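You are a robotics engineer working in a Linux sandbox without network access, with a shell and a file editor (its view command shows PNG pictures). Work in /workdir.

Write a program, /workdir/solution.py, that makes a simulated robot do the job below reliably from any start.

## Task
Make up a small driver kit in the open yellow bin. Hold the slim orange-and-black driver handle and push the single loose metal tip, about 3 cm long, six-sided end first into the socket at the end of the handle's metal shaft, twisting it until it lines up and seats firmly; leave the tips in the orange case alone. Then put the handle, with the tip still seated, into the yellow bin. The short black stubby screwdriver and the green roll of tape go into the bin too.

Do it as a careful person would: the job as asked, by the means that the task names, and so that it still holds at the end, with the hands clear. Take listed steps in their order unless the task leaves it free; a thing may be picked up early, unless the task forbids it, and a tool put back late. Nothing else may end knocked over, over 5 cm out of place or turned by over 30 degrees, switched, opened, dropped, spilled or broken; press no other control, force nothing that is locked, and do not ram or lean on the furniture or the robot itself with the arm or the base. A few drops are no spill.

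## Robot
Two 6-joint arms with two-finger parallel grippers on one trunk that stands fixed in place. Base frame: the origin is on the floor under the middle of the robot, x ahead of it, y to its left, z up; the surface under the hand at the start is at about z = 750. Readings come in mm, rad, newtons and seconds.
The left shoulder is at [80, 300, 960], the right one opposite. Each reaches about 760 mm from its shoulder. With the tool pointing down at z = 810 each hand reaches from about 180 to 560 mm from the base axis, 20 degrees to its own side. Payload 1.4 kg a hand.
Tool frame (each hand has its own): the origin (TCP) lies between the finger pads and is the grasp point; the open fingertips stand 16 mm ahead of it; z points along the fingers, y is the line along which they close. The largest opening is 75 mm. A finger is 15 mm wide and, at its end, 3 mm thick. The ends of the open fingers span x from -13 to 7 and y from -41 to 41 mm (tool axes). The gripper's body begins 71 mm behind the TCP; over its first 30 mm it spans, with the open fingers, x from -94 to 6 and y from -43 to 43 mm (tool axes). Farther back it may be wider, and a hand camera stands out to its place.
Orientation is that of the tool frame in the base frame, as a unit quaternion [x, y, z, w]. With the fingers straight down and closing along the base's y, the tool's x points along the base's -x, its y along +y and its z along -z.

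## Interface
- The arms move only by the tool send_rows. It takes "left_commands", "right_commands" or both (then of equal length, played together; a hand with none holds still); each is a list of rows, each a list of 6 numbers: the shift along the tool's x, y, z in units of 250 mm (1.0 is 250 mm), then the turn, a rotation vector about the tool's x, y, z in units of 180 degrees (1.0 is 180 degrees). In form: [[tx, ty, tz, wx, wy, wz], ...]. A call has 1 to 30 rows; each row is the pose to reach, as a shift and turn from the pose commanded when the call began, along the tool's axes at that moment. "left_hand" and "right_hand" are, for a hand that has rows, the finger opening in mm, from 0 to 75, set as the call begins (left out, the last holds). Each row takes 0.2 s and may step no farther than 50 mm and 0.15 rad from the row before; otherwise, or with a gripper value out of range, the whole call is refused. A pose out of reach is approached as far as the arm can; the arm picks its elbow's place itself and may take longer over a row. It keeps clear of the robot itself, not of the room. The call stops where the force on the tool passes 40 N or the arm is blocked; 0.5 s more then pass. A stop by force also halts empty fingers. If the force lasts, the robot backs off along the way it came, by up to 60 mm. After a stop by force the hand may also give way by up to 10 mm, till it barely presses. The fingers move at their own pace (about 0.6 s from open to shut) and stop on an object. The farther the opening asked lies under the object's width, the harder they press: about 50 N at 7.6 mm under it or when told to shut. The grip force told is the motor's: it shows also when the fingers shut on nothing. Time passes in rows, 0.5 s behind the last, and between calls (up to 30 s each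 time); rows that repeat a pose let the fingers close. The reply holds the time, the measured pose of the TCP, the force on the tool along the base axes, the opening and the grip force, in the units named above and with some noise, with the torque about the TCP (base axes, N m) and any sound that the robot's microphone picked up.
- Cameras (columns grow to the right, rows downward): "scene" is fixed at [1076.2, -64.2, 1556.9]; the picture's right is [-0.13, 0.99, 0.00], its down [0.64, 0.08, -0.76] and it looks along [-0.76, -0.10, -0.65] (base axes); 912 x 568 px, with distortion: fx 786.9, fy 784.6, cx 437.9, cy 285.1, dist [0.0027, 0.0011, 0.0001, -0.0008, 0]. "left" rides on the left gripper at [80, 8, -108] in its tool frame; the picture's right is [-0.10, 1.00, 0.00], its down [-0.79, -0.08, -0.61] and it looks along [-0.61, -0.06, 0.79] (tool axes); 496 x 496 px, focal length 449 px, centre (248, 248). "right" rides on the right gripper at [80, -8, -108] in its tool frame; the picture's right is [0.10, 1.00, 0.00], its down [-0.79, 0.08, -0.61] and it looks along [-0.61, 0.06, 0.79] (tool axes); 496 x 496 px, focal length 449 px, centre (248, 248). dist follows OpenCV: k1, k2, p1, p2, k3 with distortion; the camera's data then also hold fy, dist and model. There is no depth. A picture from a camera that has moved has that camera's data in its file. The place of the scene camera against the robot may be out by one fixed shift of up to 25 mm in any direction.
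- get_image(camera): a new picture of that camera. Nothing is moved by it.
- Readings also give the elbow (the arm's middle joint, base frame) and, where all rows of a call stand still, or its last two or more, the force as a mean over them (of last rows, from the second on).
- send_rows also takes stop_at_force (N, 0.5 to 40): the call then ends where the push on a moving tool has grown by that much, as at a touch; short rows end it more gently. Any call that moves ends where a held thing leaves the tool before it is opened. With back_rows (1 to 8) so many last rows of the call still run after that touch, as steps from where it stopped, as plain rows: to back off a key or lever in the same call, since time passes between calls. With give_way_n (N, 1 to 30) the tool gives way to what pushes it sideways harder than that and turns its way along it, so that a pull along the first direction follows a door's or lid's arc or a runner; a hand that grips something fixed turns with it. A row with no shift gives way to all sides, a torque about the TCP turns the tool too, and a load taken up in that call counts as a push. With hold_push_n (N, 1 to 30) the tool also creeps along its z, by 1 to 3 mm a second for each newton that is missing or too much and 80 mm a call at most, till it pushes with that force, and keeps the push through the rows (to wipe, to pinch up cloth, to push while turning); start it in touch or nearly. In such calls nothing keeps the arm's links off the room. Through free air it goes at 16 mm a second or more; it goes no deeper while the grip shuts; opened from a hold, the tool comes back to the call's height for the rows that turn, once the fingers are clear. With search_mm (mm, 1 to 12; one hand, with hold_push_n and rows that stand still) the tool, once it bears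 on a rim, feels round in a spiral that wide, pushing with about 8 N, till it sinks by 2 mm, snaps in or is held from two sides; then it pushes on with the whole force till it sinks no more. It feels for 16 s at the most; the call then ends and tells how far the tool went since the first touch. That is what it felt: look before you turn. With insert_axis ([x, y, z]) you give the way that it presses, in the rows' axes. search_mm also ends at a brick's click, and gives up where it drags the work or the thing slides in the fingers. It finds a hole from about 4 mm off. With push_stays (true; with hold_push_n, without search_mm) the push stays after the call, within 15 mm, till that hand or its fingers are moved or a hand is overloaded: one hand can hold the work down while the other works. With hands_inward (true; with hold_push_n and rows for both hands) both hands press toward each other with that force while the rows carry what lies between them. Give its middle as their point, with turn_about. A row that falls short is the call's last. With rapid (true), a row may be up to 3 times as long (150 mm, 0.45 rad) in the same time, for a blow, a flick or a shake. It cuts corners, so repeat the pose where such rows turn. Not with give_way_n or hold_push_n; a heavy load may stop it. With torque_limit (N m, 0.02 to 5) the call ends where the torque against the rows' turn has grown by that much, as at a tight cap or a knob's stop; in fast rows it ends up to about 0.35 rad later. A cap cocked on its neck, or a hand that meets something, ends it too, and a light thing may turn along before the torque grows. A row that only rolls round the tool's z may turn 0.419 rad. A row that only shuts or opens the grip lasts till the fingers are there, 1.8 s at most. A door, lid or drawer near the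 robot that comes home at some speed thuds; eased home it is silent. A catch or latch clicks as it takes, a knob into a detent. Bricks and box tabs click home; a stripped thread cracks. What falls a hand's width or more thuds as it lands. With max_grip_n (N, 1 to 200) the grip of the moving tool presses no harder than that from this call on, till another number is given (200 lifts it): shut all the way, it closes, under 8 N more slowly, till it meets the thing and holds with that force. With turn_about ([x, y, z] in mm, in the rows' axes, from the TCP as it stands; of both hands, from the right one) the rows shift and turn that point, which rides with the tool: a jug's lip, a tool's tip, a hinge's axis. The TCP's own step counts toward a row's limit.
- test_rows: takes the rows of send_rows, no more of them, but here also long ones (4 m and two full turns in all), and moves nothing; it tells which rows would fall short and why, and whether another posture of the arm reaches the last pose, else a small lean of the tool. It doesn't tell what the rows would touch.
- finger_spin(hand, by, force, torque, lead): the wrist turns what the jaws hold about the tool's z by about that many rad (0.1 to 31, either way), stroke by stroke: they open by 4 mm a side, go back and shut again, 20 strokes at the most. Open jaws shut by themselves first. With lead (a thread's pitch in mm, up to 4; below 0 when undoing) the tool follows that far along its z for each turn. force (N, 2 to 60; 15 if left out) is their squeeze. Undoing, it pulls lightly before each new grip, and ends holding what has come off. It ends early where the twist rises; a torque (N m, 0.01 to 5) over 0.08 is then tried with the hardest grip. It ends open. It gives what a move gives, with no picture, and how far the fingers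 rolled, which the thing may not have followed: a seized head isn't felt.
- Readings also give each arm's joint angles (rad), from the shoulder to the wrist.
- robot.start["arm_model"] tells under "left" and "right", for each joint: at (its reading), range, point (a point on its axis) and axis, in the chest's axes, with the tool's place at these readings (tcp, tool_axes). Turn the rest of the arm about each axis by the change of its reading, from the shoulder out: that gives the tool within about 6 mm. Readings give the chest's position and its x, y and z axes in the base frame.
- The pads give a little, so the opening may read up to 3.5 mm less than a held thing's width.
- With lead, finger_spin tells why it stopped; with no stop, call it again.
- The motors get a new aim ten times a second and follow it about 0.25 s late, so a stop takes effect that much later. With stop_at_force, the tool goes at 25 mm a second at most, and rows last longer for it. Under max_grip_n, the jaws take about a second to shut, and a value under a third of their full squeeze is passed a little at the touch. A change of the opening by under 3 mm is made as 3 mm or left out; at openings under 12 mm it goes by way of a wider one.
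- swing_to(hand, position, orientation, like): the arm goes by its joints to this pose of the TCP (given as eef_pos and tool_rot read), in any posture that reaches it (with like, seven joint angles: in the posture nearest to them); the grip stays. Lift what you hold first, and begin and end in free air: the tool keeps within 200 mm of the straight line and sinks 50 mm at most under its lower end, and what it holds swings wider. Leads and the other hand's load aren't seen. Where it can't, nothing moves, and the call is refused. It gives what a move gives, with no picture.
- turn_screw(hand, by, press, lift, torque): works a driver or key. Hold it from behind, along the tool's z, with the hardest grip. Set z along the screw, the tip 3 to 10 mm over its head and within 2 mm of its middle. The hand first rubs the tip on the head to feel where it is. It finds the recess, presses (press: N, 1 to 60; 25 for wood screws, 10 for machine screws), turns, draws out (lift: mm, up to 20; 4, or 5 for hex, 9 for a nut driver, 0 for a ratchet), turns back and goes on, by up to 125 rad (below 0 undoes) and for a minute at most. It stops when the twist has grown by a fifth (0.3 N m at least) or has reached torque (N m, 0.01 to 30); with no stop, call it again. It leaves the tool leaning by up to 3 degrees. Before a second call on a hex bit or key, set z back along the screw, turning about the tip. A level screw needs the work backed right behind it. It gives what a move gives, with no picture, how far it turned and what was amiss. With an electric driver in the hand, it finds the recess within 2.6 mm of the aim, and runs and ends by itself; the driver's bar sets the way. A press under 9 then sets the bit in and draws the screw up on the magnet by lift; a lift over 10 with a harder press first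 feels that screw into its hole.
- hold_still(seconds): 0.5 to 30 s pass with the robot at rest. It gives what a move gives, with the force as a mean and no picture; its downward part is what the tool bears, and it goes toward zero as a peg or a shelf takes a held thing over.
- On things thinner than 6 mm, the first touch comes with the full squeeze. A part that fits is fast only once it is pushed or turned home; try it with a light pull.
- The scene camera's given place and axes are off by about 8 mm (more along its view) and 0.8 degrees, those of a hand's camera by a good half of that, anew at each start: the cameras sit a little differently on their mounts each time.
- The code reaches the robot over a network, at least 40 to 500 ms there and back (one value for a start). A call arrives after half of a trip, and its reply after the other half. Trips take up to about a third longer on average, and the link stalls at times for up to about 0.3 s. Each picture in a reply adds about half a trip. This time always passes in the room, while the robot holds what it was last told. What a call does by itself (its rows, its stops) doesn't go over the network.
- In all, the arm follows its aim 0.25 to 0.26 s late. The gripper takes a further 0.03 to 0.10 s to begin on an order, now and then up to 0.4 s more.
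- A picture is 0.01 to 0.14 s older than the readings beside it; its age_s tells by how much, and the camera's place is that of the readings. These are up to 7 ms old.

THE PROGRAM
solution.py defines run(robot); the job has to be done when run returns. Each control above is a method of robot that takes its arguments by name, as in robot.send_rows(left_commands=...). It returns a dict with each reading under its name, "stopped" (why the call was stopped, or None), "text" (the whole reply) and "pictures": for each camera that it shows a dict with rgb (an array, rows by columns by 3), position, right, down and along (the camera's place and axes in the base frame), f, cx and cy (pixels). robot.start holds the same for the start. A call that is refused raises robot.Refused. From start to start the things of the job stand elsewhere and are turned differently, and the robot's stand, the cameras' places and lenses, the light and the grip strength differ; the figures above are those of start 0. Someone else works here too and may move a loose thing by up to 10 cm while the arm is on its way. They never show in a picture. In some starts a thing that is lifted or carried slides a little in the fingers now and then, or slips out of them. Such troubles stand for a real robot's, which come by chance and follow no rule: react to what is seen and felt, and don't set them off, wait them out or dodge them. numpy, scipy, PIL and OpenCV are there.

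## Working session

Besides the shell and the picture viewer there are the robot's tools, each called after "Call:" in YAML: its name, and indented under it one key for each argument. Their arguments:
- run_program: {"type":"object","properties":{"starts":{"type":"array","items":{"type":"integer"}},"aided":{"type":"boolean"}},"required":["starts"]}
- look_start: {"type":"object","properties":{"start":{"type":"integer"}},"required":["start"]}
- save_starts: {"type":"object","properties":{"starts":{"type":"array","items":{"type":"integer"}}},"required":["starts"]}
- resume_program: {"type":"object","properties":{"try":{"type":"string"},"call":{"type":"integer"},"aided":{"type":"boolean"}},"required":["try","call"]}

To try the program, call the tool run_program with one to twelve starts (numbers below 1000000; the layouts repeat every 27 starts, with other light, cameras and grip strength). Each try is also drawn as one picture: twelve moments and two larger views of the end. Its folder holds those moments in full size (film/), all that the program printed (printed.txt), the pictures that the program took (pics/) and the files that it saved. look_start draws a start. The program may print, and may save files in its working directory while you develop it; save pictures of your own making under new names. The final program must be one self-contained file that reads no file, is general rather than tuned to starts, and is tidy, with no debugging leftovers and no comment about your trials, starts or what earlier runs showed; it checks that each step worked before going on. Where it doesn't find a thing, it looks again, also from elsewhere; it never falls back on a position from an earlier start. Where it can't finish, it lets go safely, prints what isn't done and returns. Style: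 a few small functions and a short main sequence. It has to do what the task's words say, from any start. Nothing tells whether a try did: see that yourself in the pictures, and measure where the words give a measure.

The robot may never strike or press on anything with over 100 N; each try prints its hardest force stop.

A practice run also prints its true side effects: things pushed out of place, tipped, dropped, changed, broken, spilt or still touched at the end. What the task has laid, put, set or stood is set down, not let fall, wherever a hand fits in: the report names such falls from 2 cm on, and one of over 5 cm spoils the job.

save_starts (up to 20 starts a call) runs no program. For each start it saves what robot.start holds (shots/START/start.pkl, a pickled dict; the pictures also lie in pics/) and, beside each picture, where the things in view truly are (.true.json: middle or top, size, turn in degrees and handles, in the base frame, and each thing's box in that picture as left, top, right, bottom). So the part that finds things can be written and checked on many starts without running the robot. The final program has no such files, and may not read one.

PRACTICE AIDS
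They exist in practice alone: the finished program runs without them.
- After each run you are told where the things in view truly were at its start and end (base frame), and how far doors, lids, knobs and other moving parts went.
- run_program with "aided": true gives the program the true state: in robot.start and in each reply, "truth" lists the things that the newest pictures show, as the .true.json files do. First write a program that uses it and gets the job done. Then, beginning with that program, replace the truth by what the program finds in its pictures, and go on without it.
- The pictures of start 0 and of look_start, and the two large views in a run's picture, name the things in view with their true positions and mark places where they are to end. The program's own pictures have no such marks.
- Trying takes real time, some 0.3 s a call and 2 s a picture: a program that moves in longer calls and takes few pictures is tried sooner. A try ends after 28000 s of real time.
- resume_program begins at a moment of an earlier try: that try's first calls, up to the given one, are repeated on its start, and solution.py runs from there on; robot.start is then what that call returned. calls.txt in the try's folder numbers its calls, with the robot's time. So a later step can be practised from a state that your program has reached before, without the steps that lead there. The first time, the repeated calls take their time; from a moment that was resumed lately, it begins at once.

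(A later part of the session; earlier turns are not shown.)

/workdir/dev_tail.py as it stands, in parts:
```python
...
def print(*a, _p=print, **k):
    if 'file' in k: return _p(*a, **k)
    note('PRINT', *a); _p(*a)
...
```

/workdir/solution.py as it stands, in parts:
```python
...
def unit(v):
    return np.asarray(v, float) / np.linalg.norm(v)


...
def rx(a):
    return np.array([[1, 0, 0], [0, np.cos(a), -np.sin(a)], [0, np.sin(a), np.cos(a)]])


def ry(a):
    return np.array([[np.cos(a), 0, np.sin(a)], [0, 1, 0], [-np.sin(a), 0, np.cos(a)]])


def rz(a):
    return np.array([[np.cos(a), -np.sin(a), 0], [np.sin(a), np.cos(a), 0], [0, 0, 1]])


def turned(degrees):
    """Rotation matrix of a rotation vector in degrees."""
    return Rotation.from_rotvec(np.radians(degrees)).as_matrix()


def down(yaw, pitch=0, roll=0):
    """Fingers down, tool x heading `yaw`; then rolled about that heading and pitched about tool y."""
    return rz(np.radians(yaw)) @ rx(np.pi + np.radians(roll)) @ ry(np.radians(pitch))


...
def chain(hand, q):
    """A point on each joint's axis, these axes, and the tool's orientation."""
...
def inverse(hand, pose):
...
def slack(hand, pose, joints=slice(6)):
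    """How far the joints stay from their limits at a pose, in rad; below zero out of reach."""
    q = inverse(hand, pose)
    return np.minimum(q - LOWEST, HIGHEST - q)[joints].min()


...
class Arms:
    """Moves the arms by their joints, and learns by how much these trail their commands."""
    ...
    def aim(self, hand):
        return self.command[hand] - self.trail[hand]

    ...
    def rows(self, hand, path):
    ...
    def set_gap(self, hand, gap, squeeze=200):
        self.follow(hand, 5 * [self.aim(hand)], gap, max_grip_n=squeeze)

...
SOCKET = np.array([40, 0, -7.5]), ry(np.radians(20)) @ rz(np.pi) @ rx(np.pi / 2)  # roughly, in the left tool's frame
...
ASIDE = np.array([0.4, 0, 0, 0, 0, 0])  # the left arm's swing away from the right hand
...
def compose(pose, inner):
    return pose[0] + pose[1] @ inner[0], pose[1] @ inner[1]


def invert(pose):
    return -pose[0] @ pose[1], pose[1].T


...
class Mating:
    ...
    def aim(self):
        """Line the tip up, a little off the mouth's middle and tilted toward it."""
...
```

```bash
cd /workdir && cat src/e_eyes.py dev_tail.py build.sh ms.py; ls; cat solution.py | tail -70; head -c 3000 runs/044_start63/printed.txt
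```

```text
# ---------------------------------------------------------------- the cameras

def camera_axes(picture):
    return np.column_stack([picture["right"], picture["down"], picture["along"]])


def fingertips(gray):
    """The pixels of the two open fingertips, which stand dark before a brighter ground."""
    gray, found = cv2.GaussianBlur(gray, (0, 0), 0.8), []
    for left, top in ((50, 120), (296, 120)):
        window = gray[top:top + 170, left:left + 150]
        level = (np.percentile(window[-25:], 15) + np.median(window[:60])) / 2
        labels, _ = ndimage.label(window <= level)
        rows, columns = np.nonzero(labels == 1 + np.bincount(labels[-1], minlength=2)[1:].argmax())
        first = rows.min(initial=170)
        found.append([left + np.median(np.append(columns[rows <= first + 3], 75)), top + first - 0.5])
    return np.array(found)


class Eyes:
    """Takes views. Learns from the fingertips where each hand camera sits, and keeps a map of the bare mat."""

    def __init__(self, robot, arms):
        self.robot, self.arms = robot, arms
        self.given, self.place, self.axes, self.brightest = {}, {}, {}, {}
        for hand in SIDE:
            picture, (p, R) = robot.start["pictures"][hand], arms.pose(hand)
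            self.given[hand] = self.place[hand] = (picture["position"] - p) @ R
            self.axes[hand] = R.T @ camera_axes(picture)
            self.brightest[hand] = picture["rgb"].mean(2)
        self.bare = np.zeros(FLOOR.shape[:2])

    def calibrate(self, hand, picture):
        self.brightest[hand] = np.maximum(self.brightest[hand], picture["rgb"].mean(2))
        flat = (fingertips(self.brightest[hand]) + 0.5 - [picture["cx"], picture["cy"]]) / picture["f"]
        rays = np.c_[flat, [1, 1]] @ self.axes[hand].T
        rays /= rays[:, 2:]
        place = [6, 0, 16] - rays.mean(0) * 78 / (rays[1, 1] - rays[0, 1])
        if np.linalg.norm(place - self.given[hand]) < 16 and abs(rays[0, 0] - rays[1, 0]) < 0.03:
            self.place[hand] = place

    def view(self, camera):
        picture = self.robot.get_image(camera=camera)["pictures"][camera]
        if camera == "scene":
            return View(picture, np.array(picture["position"]), camera_axes(picture))
        if self.arms.gap(camera) > 73:
            self.calibrate(camera, picture)
        p, R = self.arms.pose(camera)
        view = View(picture, p + R @ self.place[camera], R @ self.axes[camera])
        view.mask_fingers((p, R), self.arms.gap(camera))
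        return view

    def chart(self, view, centre, reach):
        near = np.linalg.norm((FLOOR - centre)[..., :2], axis=-1) < reach
        self.bare = np.where(near, view.rate(mat, FLOOR, self.bare), self.bare)

    def mark(self, thing, bare):
        apart = np.linalg.norm((FLOOR[:, :, None] - thing.spine())[..., :2], axis=-1).min(-1)
        self.bare[apart < SHAPES[thing.name].radius + 15] = bare

    def room(self, points):
        """How far points lie from anything but bare mat."""
        free = ndimage.distance_transform_edt(np.pad(self.bare[1:-1, 1:-1] > 0.5, 1)) * 10
        return ndimage.map_coordinates(free, (np.array(points) - FLOOR[0, 0]).T[:2] / 10, order=1).T




# ---- development only
import pickle, traceback, time
np.set_printoptions(precision=1, suppress=True, linewidth=200)
_out = open('out.txt', 'w'); _log = []; _st = {'n': 0, 'depth': 0}
def note(*a): print(' ' * _st['depth'] + f"[{_st['n']}]", *a, file=_out, flush=True)
def _fmt(x):
    if isinstance(x, Thing): return f'{x.name}{x.centre[:2]} {x.yaw:.0f} s{x.score:.2f}'
    if isinstance(x, Grip): return f'G({x.turn},{x.pitch},{x.ahead},{x.beside},{x.skew})'
    if isinstance(x, Bin): return f'bin{x.centre[:2]} {x.yaw:.1f}'
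    if isinstance(x, tuple) and len(x) == 2 and getattr(x[1], 'shape', 0) == (3, 3): return f'{x[0]} x{x[1][:,0].round(2).tolist()} y{x[1][:,1].round(2).tolist()}'
    if isinstance(x, list) and len(x) > 3: return f'list{len(x)}'
    if isinstance(x, (list, tuple)): return '(' + ', '.join(_fmt(y) for y in x) + ')'
    if isinstance(x, (float, np.floating)): return f'{x:.2f}'
    if isinstance(x, (str, int, np.ndarray, bool, type(None))): return str(x)
    return ''
def _wrap(owner, name, before=False, extra=None):
    f = owner[name] if isinstance(owner, dict) else getattr(owner, name)
    def g(*a, **k):
        if before: note(name, *map(_fmt, a)); _st['depth'] += 1
        try: r = f(*a, **k)
        except Exception as e:
            if not getattr(e, 'noted', 0): e.noted = 1; note('!!', name, repr(e))
            raise
        finally:
            if before: _st['depth'] -= 1
        if not before: note(name, *map(_fmt, a), '->', _fmt(r), extra(*a) if extra else '')
        return r
    if isinstance(owner, dict): owner[name] = g
    else: setattr(owner, name, g)
for n in ('approach', 'pick', 'put', 'lay_down', 'find', 'look_at_bin'): _wrap(Bench, n, True)
for n in ('in_bin', 'candidates', 'choose_grip', 'choose_place', 'sight', 'sight_tip'): _wrap(Bench, n)
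_wrap(globals(), 'fit_bin')
_wrap(Mating, 'measure', extra=lambda s: f'socket {s.socket[0]} {np.degrees(Rotation.from_matrix((ry(np.radians(20)) @ rz(np.pi) @ rx(np.pi / 2)).T @ s.socket[1]).as_rotvec())} tip {s.tip[0]} {np.degrees(Rotation.from_matrix(s.tip[1]).as_rotvec())}')
_wrap(Arms, 'touch', extra=lambda s, h, p: s.pose(h)[0] - p[0])
_wrap(Arms, 'set_gap', extra=lambda s, h, *g: s.gap(h))
_wrap(Mating, 'look', extra=lambda s, r: f'shift {s.shift} bend {np.degrees(s.bend)} off {s.offset()}')
for n in ('place', 'press'): _wrap(Mating, n, extra=lambda s, *a: f'off {s.offset()} {s.arms.sounds} gap {s.arms.gap("right")}')
_wrap(Mating, 'meet', extra=lambda s: _fmt(s.mouth()))
_look = Mating.look
def _look2(s, reach):
    r = _look(s, reach); m = s.mouth(); t = compose(s.arms.pose('right'), s.tip)
    back = Rotation.from_rotvec(-s.bend).as_matrix()
    _log.append((_st['n'], 'geo', {'right': (m, t), 'left': (compose(s.arms.pose('left'), s.socket), (t[0] - s.shift, back @ t[1]))}, None, None)); return r
Mating.look = _look2
class _Robot:
    def __init__(s, r): s.r, s.start, s.Refused, s.last = r, r.start, r.Refused, r.start
    def __getattr__(s, name):
        def call(**k):
            _st['n'] += 1; rep = getattr(s.r, name)(**k)
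            if name == 'get_image':
                pic = dict(rep['pictures'][k['camera']]); _log.append((_st['n'], k['camera'], pic, {a: b for a, b in s.last.items() if a not in ('pictures', 'truth', 'arm_model', 'text')}, rep.get('truth')))
            elif name == 'test_rows':
                if 'fall short' in rep['text']: note('test', rep['text'][:130])
            else:
                s.last = rep
                if rep.get('heard'): note('HEARD', rep['heard'])
                if rep['stopped'] or 'out of reach' in rep['text']: note('STOP', rep['stopped'], [v for a, v in rep.items() if 'out of reach' in a])
            return rep
        return call
_run = run
ATTEMPTS = 3
def print(*a, _p=print, **k):
    if 'file' in k: return _p(*a, **k)
    note('PRINT', *a); _p(*a)
_Eyes = Eyes.__init__
def _keep(s, *a): _Eyes(s, *a); _st['eyes'] = s
Eyes.__init__ = _keep
def run(robot):
    try: _run(_Robot(robot))
    except Exception: note(traceback.format_exc()[-900:])
    note('END', _st['eyes'].place, round(time.process_time()))
    pickle.dump(_log, open('log.pkl', 'wb'))
cd /workdir; cat src/*.py > solution.py; [ "$1" = dev ] && cat dev_tail.py >> solution.py; python -m py_compile solution.py && wc -l solution.py
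# per meeting: place, joints, result of each entry
from lv import *
np.set_printoptions(precision=2)
for pat in sys.argv[1:]:
 for d in sorted(glob.glob(f'runs/{pat}*')):
  run=d[5:]; L,place=loadrun(run); o=None
  for line in open(d+'/out.txt'):
    m=re.search(r'\[(\d+)\] meet .*None (\[.*?\]) x(\[.*?\]) y(\[.*?\])',line)
    if m:
        if o: print(o)
        st=next(e[3] for e in L if e[0]>int(m[1]) and e[1]!='geo'); x,y=eval(m[3]),eval(m[4])
        o=f"{run[1:3]}_{run.split('start')[1]} {m[2]} yaw{bearing(x):.0f} R{inverse('right',pose(st,'right'))} L{inverse('left',pose(st,'left'))} "; o=re.sub(' +',' ',o)
    elif o:
        if 'press  (-25' in line or 'press (-25' in line: o+='x'
        if 'HEARD' in line and 'snap' in line: o+='S'
        if 'STOP' in line: o+='!'
        if re.search('PRINT.*(cameras|socket does not)',line): o+='C'
        if re.search('lay_down',line): print(o); o=None
  if o: print(o)
__pycache__
build.sh
cv.py
dbg.py
dev.py
dev_tail.py
dt.py
ed.py
exp.py
exp_ins.py
exp_pick.py
fine.py
fine2.py
geo.py
ib.py
kin.py
lg.sh
lv.py
ms.py
pics
prof.py
reg.py
runs
sg.py
shots
show.sh
soft.py
solution.py
src
start0
t_det.py
t_hand.py
t_place.py
t_scene.py
tipz.py
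tl.py
tools.py
view.py
vis.py
                return True
            self.push(3, twist)

    def drive(self):
        """Push till the tip snaps in. Returns whether it did."""
        for force in (3, 5, 8):
            if not self.bench.seated():
                self.push(force, self.key[1, 0] * 0.5)
        return self.bench.seated()

    def let_go(self):
        """Open the fingers round the tip without pulling at it. Returns how deep it is in."""
        depth = min(self.depth(), self.tip[0][0] - FINGER_EDGE)
        self.press([depth + 1.3, 0, 0], self.key[1], [1, 0, 0])
        del self.bench.held["right"]
        self.press(*self.key, 3, right_hand=28)
        self.press([depth - 4, 0, 0], self.key[1], [0, 0, 0], 5)
        return depth

    def regrip(self):
        """Take the tip farther back, so that the fingers do not meet the socket before it is home."""
        depth = self.let_go()
        self.tip = np.array([21, 0, 11]), self.tip[1]
        self.place([depth, 0, 0], self.key[1], 1.2)
        self.press(*self.key, 4, right_hand=0)
        if self.arms.gap("right") > 0.6:
            self.bench.held["right"] = "tip", TIP_GRIPS[0]

    def withdraw(self):
        p, R = forward("right", self.arms.aim("right"))
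        self.arms.move("right", [inverse("right", (p - 32 * R[:, 0], R))])
        self.arms.move("left", [self.arms.aim("left") + ASIDE])

    def seat(self):
        self.meet()
        try:
            if not any(self.aim() or self.enter() for _ in range(4)):
                raise Failed("the tip did not enter the socket")
            if not self.drive():
                self.regrip()
            if not self.drive():
                raise Failed("the tip did not snap in")
            self.let_go()
        finally:
            self.withdraw()


np.set_printoptions(precision=2, suppress=True, linewidth=250)
def run(robot):
    a=Arms(robot)
    for h in SIDE: a.align(h)
    tip=np.array([18.3,0,14.]),np.eye(3)
    def hands(mouth,phi,depth,tilt):
        socket=SOCKET[0],ry(np.radians(20))@rz(np.pi)@rx(np.radians(phi))
        return compose(mouth,invert(socket)),compose(compose(mouth,(np.array([depth,0,0]),turned([0,tilt,0]))),invert(tip))
    for x,y,yaw in ((400,20,-41),(400,20,-60),(400,20,-25)):
      for phi in (60,75,90,105,120,135):
        o=[]
        for rr in (phi/2-10,phi/2+10):
          mouth=np.array([x,y,835.]),down(yaw,0,rr)
          for tilt in (0,17):
            depths=[-90,-90,*range(-40,61,5)]
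            P=[hands(mouth,phi,d,tilt) for d in depths]
            L=[inverse('left',p[0]) for p in P]; R=[inverse('right',p[1]) for p in P]
            L=[a.aim('left')+ASIDE,L[0]+ASIDE]+L; R=[a.aim('right'),R[0]]+R; depths=[-200,-200]+depths
            t=robot.test_rows(**a.rows('left',L),**a.rows('right',R))['text']
            m=[(depths[int(k)-1],w) for k,w in re.findall(r'row (\d+): the arm ([^;]*)',t)]; m=[k for k in m if k[0]>-200]
            o.append(f'r{rr:.0f} t{tilt} sl{min(slack("left",P[9][0]),slack("right",P[9][1])):.2f}: {min(m)[0] if m else "ok"} {min(m)[1][-9:] if m else ""}'.ljust(34))
        print(x,y,yaw,'phi',phi,*o)
    print(t[:400])
400 20 -41 phi 60 r20 t0 sl0.54: ok                  r20 t17 sl0.66: ok                 r40 t0 sl0.53: ok                  r40 t17 sl0.65: ok                
400 20 -41 phi 75 r28 t0 sl0.54: ok                  r28 t17 sl0.62: ok                 r48 t0 sl0.53: ok                  r48 t17 sl0.64: ok                
400 20 -41 phi 90 r35 t0 sl0.53: ok                  r35 t17 sl0.54: ok                 r55 t0 sl0.53: ok                  r55 t17 sl0.62: ok                
400 20 -41 phi 105 r42 t0 sl0.42: ok                  r42 t17 sl0.42: ok                 r62 t0 sl0.52: ok                  r62 t17 sl0.60: ok                
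400 20 -41 phi 120 r50 t0 sl0.29: ok                  r50 t17 sl0.29: ok                 r70 t0 sl0.26: ok                  r70 t17 sl0.37: ok                
400 20 -41 phi 135 r58 t0 sl0.17: ok                  r58 t17 sl0.17: ok                 r78 t0 sl-0.03: ok                 r78 t17 sl0.10: ok                
400 20 -60 phi 60 r20 t0 sl0.10: -90 other arm       r20 t17 sl0.10: ok                 r40 t0 sl0.52: ok                  r40 t17 sl0.52: ok                
400 20 -60 phi 75 r28 t0 sl-0.35: -90 other arm      r28 t17 sl-0.35: ok                r48 t0 sl0.40: ok                  r48 t17 sl0.40: ok                
400 20 -60 phi 90 r35 t0 sl-0.35: -90 other arm      r35 t17 sl-0.35: -90 other arm     r55 t0 sl0.24: ok                  r55 t17 sl0.24: ok                
400 20 -60 phi 105 r42 t0 sl-0.35: -90 other arm      r42 t17 sl-0.35: -90 other arm     r62 t0 sl0.01: ok                  r62 t17 sl0.01: ok                
400 20 -60 phi 120 r50 t0 sl-0.44: ok                 r50 t17 sl-0.44: -90 other arm     r70 t0 sl-0.35: ok                 r70 t17 sl-0.35: ok               
400 20 -60 phi 135 r58 t0 sl-0.66: ok                 r58 t17 sl-0.66: -90 other arm     r78 t0 sl-0.35: ok                 r78 t17 sl-0.35: ok               
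400 20 -25 phi 60 r20 t0 sl0.23: ok                  r20 t17 sl0.35: ok                 r40 t0 sl0.24: ok                  r40 t17 sl0.36: ok                
400 20 -25 phi 75 r28 t0 sl0.23: ok                  r28 t17 sl0.35: ok                 r48 t0 sl0.26: ok                  r48 t17 sl0.37: ok                
400 20 -25 phi 90 r35 t0 sl0.23: ok                  r35 t17 sl0.35: ok                 r55 t0 sl0.28: ok                  r55 t17 sl0.38: ok                
400 20 -25 phi 105 r42 t0 sl0.24: ok                  r42 t17 sl0.36: ok                 r62 t0 sl0.31: ok                  r62 t17 sl0.40: ok                
400 20 -25 phi 120 r50 t0 sl0.26: ok                  r50 t17 sl0.37: ok                 r70 t0 sl0.26: ok                  r70 t17 sl0.20: ok                
400 20 -25 phi 135 r58 t0 sl0.26: ok                  r58 t17 sl0.26: ok                 r78 t0 sl-0.05: ok                 r78 t17 sl-0.07: ok               
right hand would fall short: row 2, 3, 4, 5, 6, 7, 8, 9, 10, 11, 12, 13, 14, 15, 16, 17, 18, 19, 20, 21, 22, 23, 24, 25 (row 2: the arm would meet 
```

```bash
cd /workdir && sh build.sh >/dev/null && cat > /tmp/fam.py <<'EOF'
from solution import *
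np.set_printoptions(precision=2, suppress=True, linewidth=200)
rng=np.random.default_rng(0)
tip=np.array([18.3,0,14.]),np.eye(3)
def hands(mouth,phi,depth=0,tilt=0):
    socket=SOCKET[0],ry(np.radians(20))@rz(np.pi)@rx(np.radians(phi))
    return compose(mouth,invert(socket)),compose(compose(mouth,(np.array([depth,0,0]),turned([0,tilt,0]))),invert(tip))
def links(h,q):
    pts,_,R=chain(h,q); pts=pts[1:5]+[pts[4]+R[:,2]*70]
    return np.concatenate([np.linspace(a,b,6) for a,b in zip(pts,pts[1:])])
def ev(v,phi):
    mouth=v[:3],down(v[3],v[4],v[5])
    L,R=hands(mouth,phi); R2=hands(mouth,phi,0,15)[1]
    s=min(slack('left',L),slack('right',R),slack('right',R2))
    if s<0.1: return None
    a,b=links('left',inverse('left',L)),links('right',inverse('right',R))
    d=np.linalg.norm(a[:,None]-b,axis=2).min()
    rays=[unit(mouth[0]-P[0]-P[1]@[80,0,-108])[2] for P in (L,R)]
    return s,d,rays,min(a[:,2].min(),b[:,2].min()),inverse('left',L),inverse('right',R)
for phi in (60,120,-60,-120):
  out=[]
  for _ in range(40000):
    v=np.array([rng.uniform(300,600),rng.uniform(-100,200),rng.uniform(830,930),rng.uniform(-180,180),rng.uniform(-50,50),rng.uniform(-100,100)+phi/2])
    r=ev(v,phi)
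    if r and max(r[2])<-0.15 and r[3]>830: out.append((v,r))
  print('phi',phi,len(out))
  for lo in range(-180,180,45):
    c=[o for o in out if lo<=o[0][3]<lo+45]
    if c:
        v,r=max(c,key=lambda o:min(o[1][0],0.45)+min(o[1][1],220)/400-0.2*max(o[1][2]))
        print('  ',len(c),v.round(),'slack %.2f d %.0f'%r[:2],np.array(r[2]),r[4],r[5])
EOF
PYTHONPATH=$PYTHONPATH:. python /tmp/fam.py
```

```text
phi 60 1264
   4 [ 366.  -36.  839. -156.  -40.   51.] slack 0.26 d 38 [-0.95 -0.25] [-1.02  1.03  0.9   1.27 -0.05  1.12] [1.09 0.67 1.75 0.46 1.04 0.19]
   101 [322.   6. 830. -91.  -4.  57.] slack 0.53 d 156 [-0.77 -0.46] [-0.88  0.62  1.58  0.72  0.22  0.63] [ 1.28  0.59  2.03  0.02  0.91 -0.55]
   389 [352.  47. 903. -48.  -0.  37.] slack 0.65 d 157 [-0.69 -0.71] [-0.56  0.55  1.44  0.89  0.46  0.14] [ 1.08  0.27  1.98  0.28  0.2  -1.29]
   695 [358.  -6. 851. -43.  -5.  33.] slack 0.57 d 157 [-0.72 -0.71] [-0.62  0.76  1.34  0.77  0.46 -0.08] [ 0.91  0.21  2.24  0.11 -0.04 -1.49]
   61 [349. 200. 898.   9.  42.  79.] slack 0.39 d 157 [-0.6  -0.19] [-0.55  0.04  2.15  0.44 -0.35  0.14] [ 1.22  0.79  2.07 -1.13  0.22 -1.67]
   1 [407. 164. 917.  50.  48.  80.] slack 0.23 d 157 [-0.59 -0.16] [-0.53  0.49  1.47  0.97 -0.59 -0.47] [ 0.77  0.74  2.08 -1.07 -0.83 -1.83]
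   2 [373. -74. 870. 128. -47. -19.] slack 0.13 d 108 [-0.49 -0.27] [-1.25  1.19  1.21  1.4  -1.21  1.74] [0.88 0.33 1.92 0.81 0.86 1.9 ]
   11 [364.  27. 870. 146. -42.   2.] slack 0.26 d 97 [-0.74 -0.36] [-1.16  0.86  1.56  1.28 -0.78  1.74] [0.99 0.75 1.2  1.24 0.74 1.59]
phi 120 404
   108 [394.  28. 917. -48. -28.  53.] slack 0.47 d 222 [-0.51 -0.35] [-0.32  0.82  1.32  0.79  1.04 -0.39] [ 0.71  0.13  2.3  -0.2  -0.51 -1.59]
   242 [407.  94. 845. -39. -19.  55.] slack 0.45 d 222 [-0.45 -0.4 ] [-0.17  0.91  1.44  0.69  1.08 -0.15] [ 0.83  0.5   2.18 -0.48 -0.38 -1.6 ]
   54 [371. 196. 882.  12.  45.  77.] slack 0.36 d 222 [-0.47 -0.21] [-0.03  0.45  1.78  0.79  0.83  0.42] [ 1.17  0.85  2.02 -1.15  0.2  -1.7 ]
phi -60 463
   35 [ 301.  -91.  886. -140.  -26.  -35.] slack 0.41 d 157 [-0.89 -0.49] [-1.21  0.44  1.78  0.57 -0.02  1.65] [ 0.36  0.16  2.1   0.55 -0.69 -0.07]
   209 [ 318.   11.  868. -127.  -21.   -6.] slack 0.45 d 157 [-0.65 -0.66] [-1.16  0.22  2.6  -0.53 -0.25  1.56] [ 0.83  0.43  1.67  0.67 -0.13 -0.06]
   154 [349.  32. 834. -79. -20.   6.] slack 0.56 d 156 [-0.51 -0.68] [-1.19  0.72  2.05 -0.22 -0.97  0.91] [ 0.88  0.57  1.6   0.66 -0.21 -0.88]
   34 [403.  95. 883. -39. -18.  14.] slack 0.32 d 108 [-0.39 -0.69] [-0.93  1.    1.26  1.01 -1.22  0.07] [ 0.86  0.79  1.04  1.07 -0.32 -1.6 ]
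   5 [593. 180. 873.  70.  21. -79.] slack 0.24 d 157 [-0.66 -0.18] [-0.22  0.83  1.08  0.98 -0.48 -1.8 ] [ 0.86  1.18  1.22 -0.58  0.81  1.82]
   15 [552. 194. 860. 124. -31. -67.] slack 0.26 d 157 [-0.85 -0.21] [-0.11  0.76  1.26  0.99 -0.18 -1.8 ] [ 0.92  1.08  1.21 -0.19  0.84  1.76]
   11 [433. 185. 830. 141. -43. -37.] slack 0.26 d 157 [-0.97 -0.27] [ 0.02  0.61  1.8   0.88  0.28 -1.8 ] [1.07 0.97 1.14 0.54 0.85 1.79]
phi -120 27
   19 [ 335.  149.  857. -166.  -39.  -38.] slack 0.32 d 222 [-0.5  -0.32] [ 0.1   0.76  2.1   1.15  0.94 -1.73] [ 0.94  0.48  1.96 -0.22  0.04  0.92]
   3 [ 326.  -54.  842. -107.  -31.  -40.] slack 0.19 d 222 [-0.44 -0.4 ] [-1.2   0.75  2.52 -1.32 -0.27  1.78] [ 0.44  0.68  1.57  0.99 -0.86 -0.67]
   5 [304.  99. 837. 172. -48. -49.] slack 0.28 d 222 [-0.65 -0.17] [-0.16  0.79  1.88  1.26  0.62 -1.71] [ 1.14  0.41  2.43 -0.7   0.61  1.34]
```

```bash
cd /workdir && cat src/*.py > solution.py && cat >> solution.py <<'EOF'
np.set_printoptions(precision=2, suppress=True, linewidth=250)
def run(robot):
    a=Arms(robot)
    a.set_gap('left',18); a.set_gap('right',3)
    tip=np.array([18.3,0,14.]),np.eye(3)
    def hands(mouth,phi,depth,tilt):
        socket=SOCKET[0],ry(np.radians(20))@rz(np.pi)@rx(np.radians(phi))
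        return compose(mouth,invert(socket)),compose(compose(mouth,(np.array([depth,0,0]),turned([0,tilt,0]))),invert(tip))
    shown=0
    for x,y,z,yaw in ((350,20,840,-45),(380,20,840,-42),(380,80,840,-38),(410,40,840,-40),(380,40,890,-42),(380,-40,840,-42)):
      for phi in (45,60,90,120,135):
        o=[]
        for rr in (phi/2-5,phi/2+8):
          mouth=np.array([x,y,z*1.]),down(yaw,0,rr)
          for tilt in (0,16):
            depths=[-60,-60,*range(-40,71,5)]
            P=[hands(mouth,phi,d,tilt) for d in depths]
            L=[inverse('left',p[0]) for p in P]; R=[inverse('right',p[1]) for p in P]
            L=[a.aim('left')+ASIDE,L[0]+ASIDE]+L; R=[(a.aim('right')+R[0])/2,R[0]]+R; depths=[-200,-100]+depths
            t=robot.test_rows(**a.rows('left',L),**a.rows('right',R))['text']
            m=[]
            for h,k,w in re.findall(r'(left|right) hand would fall short: row (\d+)[^(]*\(row \d+: the arm ([^;)]*)',t): m.append(f'{h[0]}{depths[int(k)-1]}{w[-5:]}')
            if m and shown<2: shown+=1; print(t)
            o.append(f'r{rr:.0f} t{tilt} {min(slack("left",P[9][0]),slack("right",P[9][1])):.2f} {",".join(m) or ("?" if "short" in t else "ok")}'.ljust(28))
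        print(x,y,z,yaw,'phi',phi,*o)
EOF
```

```text
(no output)
```

Call:
run_program:
  starts: [0]

```text
start 0: the program ran to its end; ended at 44 s after 122 calls; force stops 0; side effects: none; picture: runs/045_start0/film.png
truly, at the start (base frame, mm): bit handle middle [470.0, 0.0, 759.0], turned -90.0 degrees; parts bin middle [507.0, -428.0, 816.0], turned 91.0 degrees; insulating tape middle [485.0, -86.0, 759.0], turned -180.0 degrees; stubby screwdriver middle [458.0, 200.0, 766.0], turned -57.0 degrees; T10 star bit middle [430.0, -215.0, 752.0], turned -90.0 degrees; tweezers leg middle [602.0, 153.0, 754.0], turned to -0.0 degrees (shut 0.0, open 6.0); small plastic cup middle [650.0, 380.0, 772.0], turned 90.0 degrees; tweezers middle [608.0, 156.0, 754.0], turned 90.0 degrees; steel parts dish middle [680.0, 200.0, 759.0], turned 86.0 degrees; soldering iron plug middle [665.0, -570.0, 807.0], turned 90.0 degrees; soldering iron cord middle [781.0, -377.0, 778.0]; disc drive tray middle [783.0, -404.0, 764.0], slid to 0.0 (shut 0.0, open 95.0); laptop bottom shell middle [781.0, -117.0, 775.0], turned 90.0 degrees; disc drive middle [794.0, -407.0, 765.0], turned 97.0 degrees; palm rest middle [802.0, -411.0, 756.0], turned 90.0 degrees; laptop display middle [796.0, -131.0, 758.0], turned 90.0 degrees
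truly, at the end (base frame, mm): bit handle middle [470.0, 0.0, 759.0], turned -90.0 degrees; parts bin middle [507.0, -428.0, 816.0], turned 91.0 degrees; insulating tape middle [485.0, -86.0, 759.0], turned -180.0 degrees; stubby screwdriver middle [458.0, 200.0, 766.0], turned -57.0 degrees; T10 star bit middle [430.0, -215.0, 752.0], turned -90.0 degrees; tweezers leg middle [602.0, 153.0, 754.0], turned to -0.0 degrees (shut 0.0, open 6.0); small plastic cup middle [650.0, 380.0, 772.0], turned 90.0 degrees; tweezers middle [608.0, 156.0, 754.0], turned 90.0 degrees; steel parts dish middle [680.0, 200.0, 759.0], turned 86.0 degrees; soldering iron plug middle [665.0, -570.0, 807.0], turned 90.0 degrees; soldering iron cord middle [781.0, -377.0, 778.0]; disc drive tray middle [783.0, -404.0, 764.0], slid to 0.0 (shut 0.0, open 95.0); laptop bottom shell middle [781.0, -117.0, 775.0], turned 90.0 degrees; disc drive middle [794.0, -407.0, 765.0], turned 97.0 degrees; palm rest middle [802.0, -411.0, 756.0], turned 90.0 degrees; laptop display middle [796.0, -131.0, 758.0], turned 90.0 degrees
truly, parts that move: tweezers leg turns from 0 (shut) to 6 (open) degrees: -0 at the start, -0 to -0 on the way, -0 at the end; disc drive tray slides from 0 (shut) to 95 (open) mm: 0 at the start, 0 to 0 on the way, 0 at the end
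  
380 80 840 -38 phi 90 r40 t0 0.59 ok               r40 t16 0.62 ok              r53 t0 0.57 ok               r53 t16 0.66 ok             
380 80 840 -38 phi 120 r55 t0 0.38 ok               r55 t16 0.38 ok              r68 t0 0.47 ok               r68 t16 0.58 ok             
380 80 840 -38 phi 135 r62 t0 0.26 ok               r62 t16 0.26 ok              r76 t0 0.19 r-35 body        r76 t16 0.31 r-100 body     
410 40 840 -40 phi 45 r18 t0 0.53 r40r arm         r18 t16 0.64 ok              r30 t0 0.53 ok               r30 t16 0.63 ok             
410 40 840 -40 phi 60 r25 t0 0.53 ok               r25 t16 0.64 ok              r38 t0 0.53 ok               r38 t16 0.63 ok             
410 40 840 -40 phi 90 r40 t0 0.52 ok               r40 t16 0.57 ok              r53 t0 0.52 ok               r53 t16 0.61 ok             
410 40 840 -40 phi 120 r55 t0 0.37 ok               r55 t16 0.37 ok              r68 t0 0.42 ok               r68 t16 0.51 ok             
410 40 840 -40 phi 135 r62 t0 0.25 ok               r62 t16 0.25 ok              r76 t0 0.14 ok               r76 t16 0.24 r-100 body     
380 40 890 -42 phi 45 r18 t0 0.62 r40r arm         r18 t16 0.68 ok              r30 t0 0.62 ok               r30 t16 0.71 ok             
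380 40 890 -42 phi 60 r25 t0 0.62 ok               r25 t16 0.66 ok              r38 t0 0.61 ok               r38 t16 0.69 ok             
380 40 890 -42 phi 90 r40 t0 0.59 ok               r40 t16 0.59 ok              r53 t0 0.59 ok               r53 t16 0.65 ok             
380 40 890 -42 phi 120 r55 t0 0.37 ok               r55 t16 0.37 ok              r68 t0 0.54 ok               r68 t16 0.58 ok             
380 40 890 -42 phi 135 r62 t0 0.26 ok               r62 t16 0.26 ok              r76 t0 0.31 ok               r76 t16 0.42 ok             
380 -40 840 -42 phi 45 r18 t0 0.50 r40r arm         r18 t16 0.60 ok              r30 t0 0.50 ok               r30 t16 0.59 ok             
380 -40 840 -42 phi 60 r25 t0 0.50 ok               r25 t16 0.60 ok              r38 t0 0.50 ok               r38 t16 0.60 ok             
380 -40 840 -42 phi 90 r40 t0 0.50 ok               r40 t16 0.58 ok              r53 t0 0.41 ok               r53 t16 0.51 ok             
380 -40 840 -42 phi 120 r55 t0 0.39 ok               r55 t16 0.39 ok              r68 t0 0.18 ok               r68 t16 0.26 ok             
380 -40 840 -42 phi 135 r62 t0 0.27 ok               r62 t16 0.27 ok              r76 t0 -0.18 r-100 body      r76 t16 -0.05 r-100 body
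```

```bash
cd /workdir && head -22 runs/045_start0/printed.txt | cut -c1-330
```

```text
right hand would fall short: row 22, 23, 24, 25, 26, 27 (row 22: the arm would meet the other arm; short by 7.0 mm and 0.0 rad; another posture of the arm reaches the last pose)
350 20 840 -45 phi 45 r18 t0 0.71 r45r arm         r18 t16 0.83 ok              r30 t0 0.71 ok               r30 t16 0.84 ok             
350 20 840 -45 phi 60 r25 t0 0.71 ok               r25 t16 0.84 ok              r38 t0 0.70 ok               r38 t16 0.83 ok             
350 20 840 -45 phi 90 r40 t0 0.62 ok               r40 t16 0.62 ok              r53 t0 0.57 ok               r53 t16 0.74 ok             
right hand would fall short: row 2 (row 2: the arm would meet the robot's body; short by 3.0 mm and 0.017 rad; another posture of the arm reaches the last pose)
350 20 840 -45 phi 120 r55 t0 0.37 r-100 body       r55 t16 0.37 ok              r68 t0 0.33 r-100 body       r68 t16 0.51 r-100 body     
350 20 840 -45 phi 135 r62 t0 0.25 r-100 body       r62 t16 0.25 ok              r76 t0 0.01 r-100 body       r76 t16 0.21 r-100 body     
380 20 840 -42 phi 45 r18 t0 0.59 r40r arm         r18 t16 0.71 ok              r30 t0 0.59 ok               r30 t16 0.71 ok             
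380 20 840 -42 phi 60 r25 t0 0.59 ok               r25 t16 0.71 ok              r38 t0 0.59 ok               r38 t16 0.70 ok             
380 20 840 -42 phi 90 r40 t0 0.59 ok               r40 t16 0.63 ok              r53 t0 0.57 ok               r53 t16 0.67 ok             
380 20 840 -42 phi 120 r55 t0 0.37 ok               r55 t16 0.37 ok              r68 t0 0.34 ok               r68 t16 0.46 ok             
380 20 840 -42 phi 135 r62 t0 0.25 ok               r62 t16 0.25 ok              r76 t0 0.03 r-40 body        r76 t16 0.17 r-100 body     
380 80 840 -38 phi 45 r18 t0 0.59 r40r arm         r18 t16 0.70 ok              r30 t0 0.59 ok               r30 t16 0.70 ok             
380 80 840 -38 phi 60 r25 t0 0.59 ok               r25 t16 0.70 ok              r38 t0 0.59 ok               r38 t16 0.69 ok             
380 80 840 -38 phi 90 r40 t0 0.59 ok               r40 t16 0.62 ok              r53 t0 0.57 ok               r53 t16 0.66 ok             
380 80 840 -38 phi 120 r55 t0 0.38 ok               r55 t16 0.38 ok              r68 t0 0.47 ok               r68 t16 0.58 ok             
380 80 840 -38 phi 135 r62 t0 0.26 ok               r62 t16 0.26 ok              r76 t0 0.19 r-35 body        r76 t16 0.31 r-100 body     
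410 40 840 -40 phi 45 r18 t0 0.53 r40r arm         r18 t16 0.64 ok              r30 t0 0.53 ok               r30 t16 0.63 ok             
410 40 840 -40 phi 60 r25 t0 0.53 ok               r25 t16 0.64 ok              r38 t0 0.53 ok               r38 t16 0.63 ok             
410 40 840 -40 phi 90 r40 t0 0.52 ok               r40 t16 0.57 ok              r53 t0 0.52 ok               r53 t16 0.61 ok             
410 40 840 -40 phi 120 r55 t0 0.37 ok               r55 t16 0.37 ok              r68 t0 0.42 ok               r68 t16 0.51 ok             
410 40 840 -40 phi 135 r62 t0 0.25 ok               r62 t16 0.25 ok              r76 t0 0.14 ok               r76 t16 0.24 r-100 body     
```

```bash
cd /workdir && grep -n "END\|meet \|measure\|look \|place \|press " runs/041_start63/out.txt | cut -c1-210 | head -50; sed -n 88,96p runs/041_start63/calls.txt | cut -c1-160; ls runs | tail -12; sed -n 1,80p src/c_see.py
```

```text
40:[81] measure  -> None socket [ 52.    0.6 -11.7] [ 0.4  0.4 -0.3] tip [18.8 -0.  14. ] [30.  -0.1 -0.2]
41:[92] meet  -> None [410.9  39.8 830.8] x[0.75, -0.66, -0.0] y[-0.33, -0.38, -0.86]
42:[94] measure  -> None socket [ 52.    0.6 -11.7] [-1.   0.5 -0.3] tip [18.8 -0.  14. ] [30.  -0.1 -0.4]
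43:[95] place  (-24, 0, -1) (0, 10, 0) 4 -> None off [-25.7   2.1  -0.7] [] gap 2.7
44:[97] look  28 -> 28 shift [-3.2 19.7  6.9] bend [-0. -0.  0.] off [-10.3  14.6  -7.9]
45:[99] place  (-6, 0, -1) (0, 10, 0) 1.50 -> None off [-6.4  0.5 -1. ] [] gap 2.7
46:[101] look  8 -> 5.76 shift [-4.5 17.9 12.2] bend [0.8 1.  2.3] off [-6.5  3.9  4. ]
47:[102] place  (-6, 0, -1) (0, 10, 0) 1.50 -> None off [-6.  -1.  -1.1] [] gap 2.7
48:[104] look  8 -> 1.80 shift [-3.7 18.  13.8] bend [1.2 1.5 1.5] off [-6.5  0.8 -0.7]
49:[105] place  (-6, 0, -1) (0, 10, 0) 1.50 -> None off [-5.6 -0.2 -0.8] [] gap 2.7
50:[107] look  8 -> 0.39 shift [-3.5 18.3 13.8] bend [1.5 1.9 1.5] off [-5.5  0.  -1.2]
51:[113] place  (-1.50, 0, -1) (0, 10, 0) 0.60 -> None off [-1.9 -2.  -0.7] [] gap 2.7
52:[114] press  (0.50, 0, -1) (0, 10, 0) (0, 0, 0) 3 -> None off [ 0.2 -1.  -0.7] [] gap 2.7
53:[115] press  (0, 0, -1) (0, 10, 0) (1.50, 0, 0) 5 -> None off [ 2.  -2.3 -2.5] [] gap 2.7
54:[116] press  (0.30, 0, 0) (0, 10, 0) (1.50, 0, 1.20) -> None off [ 1.8 -3.5 -0.2] [] gap 2.7
55:[117] press  (0.50, 0, 0) (0, 0, 0) (1.50, 0, 0.50) 10 -> None off [ 3.6 -5.8  1.9] [] gap 2.7
56:[118] press  (-25, 0, 0) [0. 0. 0.] (0, 0, 0) -> None off [-19.7  -1.6   0.4] [] gap 2.7
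57:[120] measure  -> None socket [ 51.9   0.5 -11.7] [ 2.   0.5 -0.3] tip [18.8 -0.  14. ] [30.  -0.1 -0.4]
58:[121] place  (-24, 0, -1) (0, 10, 0) 4 -> None off [-23.8  -1.5  -0.5] [] gap 2.7
59:[123] look  28 -> 28 shift [-7.1 20.2 13.5] bend [1.5 1.8 1.6] off [-19.8  -2.4   0. ]
60:[124] place  (-6, 0, -1) (0, 10, 0) 1.50 -> None off [-5.6 -0.6 -0.9] [] gap 2.7
61:[126] look  8 -> 4.45 shift [-3.8 17.4 14. ] bend [1.4 1.7 1.5] off [-10.    0.   -0.5]
62:[127] place  (-6, 0, -1) (0, 10, 0) 1.50 -> None off [-5.5 -0.9 -0.8] [] gap 2.7
63:[129] look  8 -> 0.41 shift [-3.6 17.4 13.6] bend [1.5 1.9 1.5] off [-5.6 -1.2 -1.1]
64:[130] place  (-1.50, 0, -1) (0, 10, 0) 0.60 -> None off [-1.5 -0.  -0.9] [] gap 2.7
65:[131] press  (0.50, 0, -1) (0, 10, 0) (0, 0, 0) 3 -> None off [-0.5  0.  -1. ] [] gap 2.7
66:[132] press  (0, 0, -1) (0, 10, 0) (1.50, 0, 0) 5 -> None off [ 1.  -1.3 -1.3] [] gap 2.7
67:[133] press  (0.30, 0, 0) (0, 10, 0) (1.50, 0, 1.20) -> None off [ 1.6 -1.4  0.5] [] gap 2.7
68:[134] press  (0.50, 0, 0) (0, 0, 0) (1.50, 0, 0.50) 10 -> None off [ 6.9 -1.3  1.4] [] gap 2.7
69:[135] press  (6.89, 0, 0) (0.00, 0, 0) (3, 0, 0) -> None off [12.8 -0.3  0.4] [] gap 2.7
71:[136] press  (12.83, 0, 0) (0.00, 0, 0) (5, 0, 0) -> None off [18.5 -0.6  0.7] ['snap'] gap 2.7
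72:[137] press  (13.50, 0, 0) [0. 0. 0.] (1, 0, 0) -> None off [15.1 -1.   0.6] ['snap'] gap 2.7
73:[138] press  [13.5  0.   0. ] [0. 0. 0.] [1. 0. 0.] 3 -> None off [18.2 -0.9 -0.3] ['snap'] gap 27.7
74:[139] press  (8.20, 0, 0) [0. 0. 0.] (0, 0, 0) 5 -> None off [12.5 -0.5 -0.8] ['snap'] gap 27.7
76: [141] choose_place  handle left G(0,-20,7,0,0) right (G(0,0,-24.0,0,0)) -> handle[420.  20.] 120 s0.00 
77: [148] choose_place  handle left G(0,-20,7,0,0) right (G(0,0,-24.0,0,0)) -> handle[420.  20.] 120 s0.00 
139: [261] choose_place  tape left G(60,0,0.0,24,0) right list24 -> tape[480.  20.] 20 s0.00 
140: [269] choose_place  tape left G(60,0,0.0,24,0) right list24 -> tape[480.  20.] 0 s0.00 
163:[323] END {'left': array([  79.4,    9.2, -109.6]), 'right': array([  81.9,   -6.1, -110.6])} 79
88 140.0 s send_rows
89 140.3 s test_rows
90 140.5 s test_rows
91 143.7 s send_rows
92 145.9 s send_rows
93 146.1 s get_image
94 146.7 s get_image
95 150.7 s send_rows
96 150.9 s get_image
038_start59
039_start58
040_start22
041_start60
041_start61
041_start63
041_start64
041_start70
041_start73
043_start63
044_start63
045_start0
# ---------------------------------------------------------------- pictures

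class View:
    """A picture with its camera. Colours are scaled so that the pale mat is white, and its shadows grey."""

    def __init__(self, picture, origin, axes):
        self.origin, self.axes = origin, axes
        self.focal = np.array([picture["f"], picture.get("fy", picture["f"])])
        self.centre = np.array([picture["cx"], picture["cy"]]) - 0.5
        self.dist = picture.get("dist", np.zeros(5))
        rgb = picture["rgb"].astype(np.float32)
        top = rgb.max(2)
        pale = rgb.min(2) > 0.68 * top
        pale &= top >= np.percentile(top[pale], 70)
        image = rgb / np.median(rgb[pale], 0)
        grey = ramp(light(image), 0.2, 0.3) * ramp(np.ptp(image, axis=2) / (light(image) + 0.05), 0.3, 0.15)
        grey *= ramp(abs(image @ np.float32([1, -2, 1])) / (light(image) + 0.05), 0.14, 0.07)
        cast = cv2.GaussianBlur(image * grey[..., None], (0, 0), 7) + 0.02
        self.image = image * (cast[..., :1] / cast[..., 2:]) ** np.float32([-0.5, 0, 0.5])
        self.open = np.ones(top.shape, np.float32)
        self.trust = 0.5  # how well a part of a thing is taken to fit where it is out of sight

    def mask_fingers(self, pose, gap):
        """Mark where the camera's own gripper hides the room."""
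        p, R = pose
        rows, columns = np.indices(self.open.shape)
        flat = (np.stack([columns, rows], -1) - self.centre) / self.focal
        eye, ray = (self.origin - p) @ R, np.dstack([flat, self.open]) @ self.axes.T @ R
        step = (eye[0] - 9) / np.maximum(-ray[..., 0], 1e-3)
        y, z = eye[1] + ray[..., 1] * step, eye[2] + ray[..., 2] * step
        y_far = abs(eye[1] + ray[..., 1] * step * (1.2 + (16 - z) / 100))
        beside = abs(y) > gap / 2 + 8 + (16 - z) / 2.5
        self.open *= (z > 19) | ((z > -66) & ((y_far < gap / 2) | beside))

    def pixel(self, points):
        u = ((points - self.origin) @ self.axes).astype(np.float32)
        x, y = np.moveaxis(np.clip(u[..., :2] / np.maximum(u[..., 2:], 1), -1.3, 1.3), -1, 0)
        k1, k2, p1, p2, k3 = self.dist
        r = x * x + y * y
        bent = [x * k + 2 * p1 * x * y + p2 * (r + 2 * x * x), y * k + 2 * p2 * x * y + p1 * (r + 2 * y * y)]
        return (np.stack(bent, -1) * self.focal + self.centre).astype(np.float32)

    def sample(self, points):
        return cv2.remap(self.image, self.pixel(points), None, cv2.INTER_LINEAR)

    def rate(self, colour, points, hidden):
        """How well a table of points shows a colour, from 0 to 1; `hidden` for those out of sight."""
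        pixels = self.pixel(points)
        seen = cv2.remap(self.open, pixels, None, cv2.INTER_NEAREST)
        return np.where(seen, colour(cv2.remap(self.image, pixels, None, cv2.INTER_LINEAR)), hidden)

    def strip(self, start, along, across, s, t):
        return self.sample(start + s[:, None, None] * along + t[None, :, None] * across)

    def frame(self, point, axis):
        """For a rod through a point: the direction across it in the picture, and that toward the camera."""
        across = unit(np.cross(axis, point - self.origin))
        return across, np.cross(axis, across)


def light(c):
    return (c[..., 0] + c[..., 1] + c[..., 2]) / 3


def warmth(c):
    return (c[..., 0] - c[..., 2]) / (c[..., 0] + c[..., 2] + 0.1)


def hue(c):
    return (c[..., 1] - c[..., 2]) / np.maximum(c[..., 0] - c[..., 2], 0.02)


def orange(c):
    return ramp(warmth(c), 0.22, 0.38) * ramp(hue(c), 0.75, 0.65) * ramp(c[..., 0], 0.3, 0.45)


def yellow(c):
    return ramp(warmth(c), 0.1, 0.22) * ramp(hue(c), 0.6, 0.7)
```

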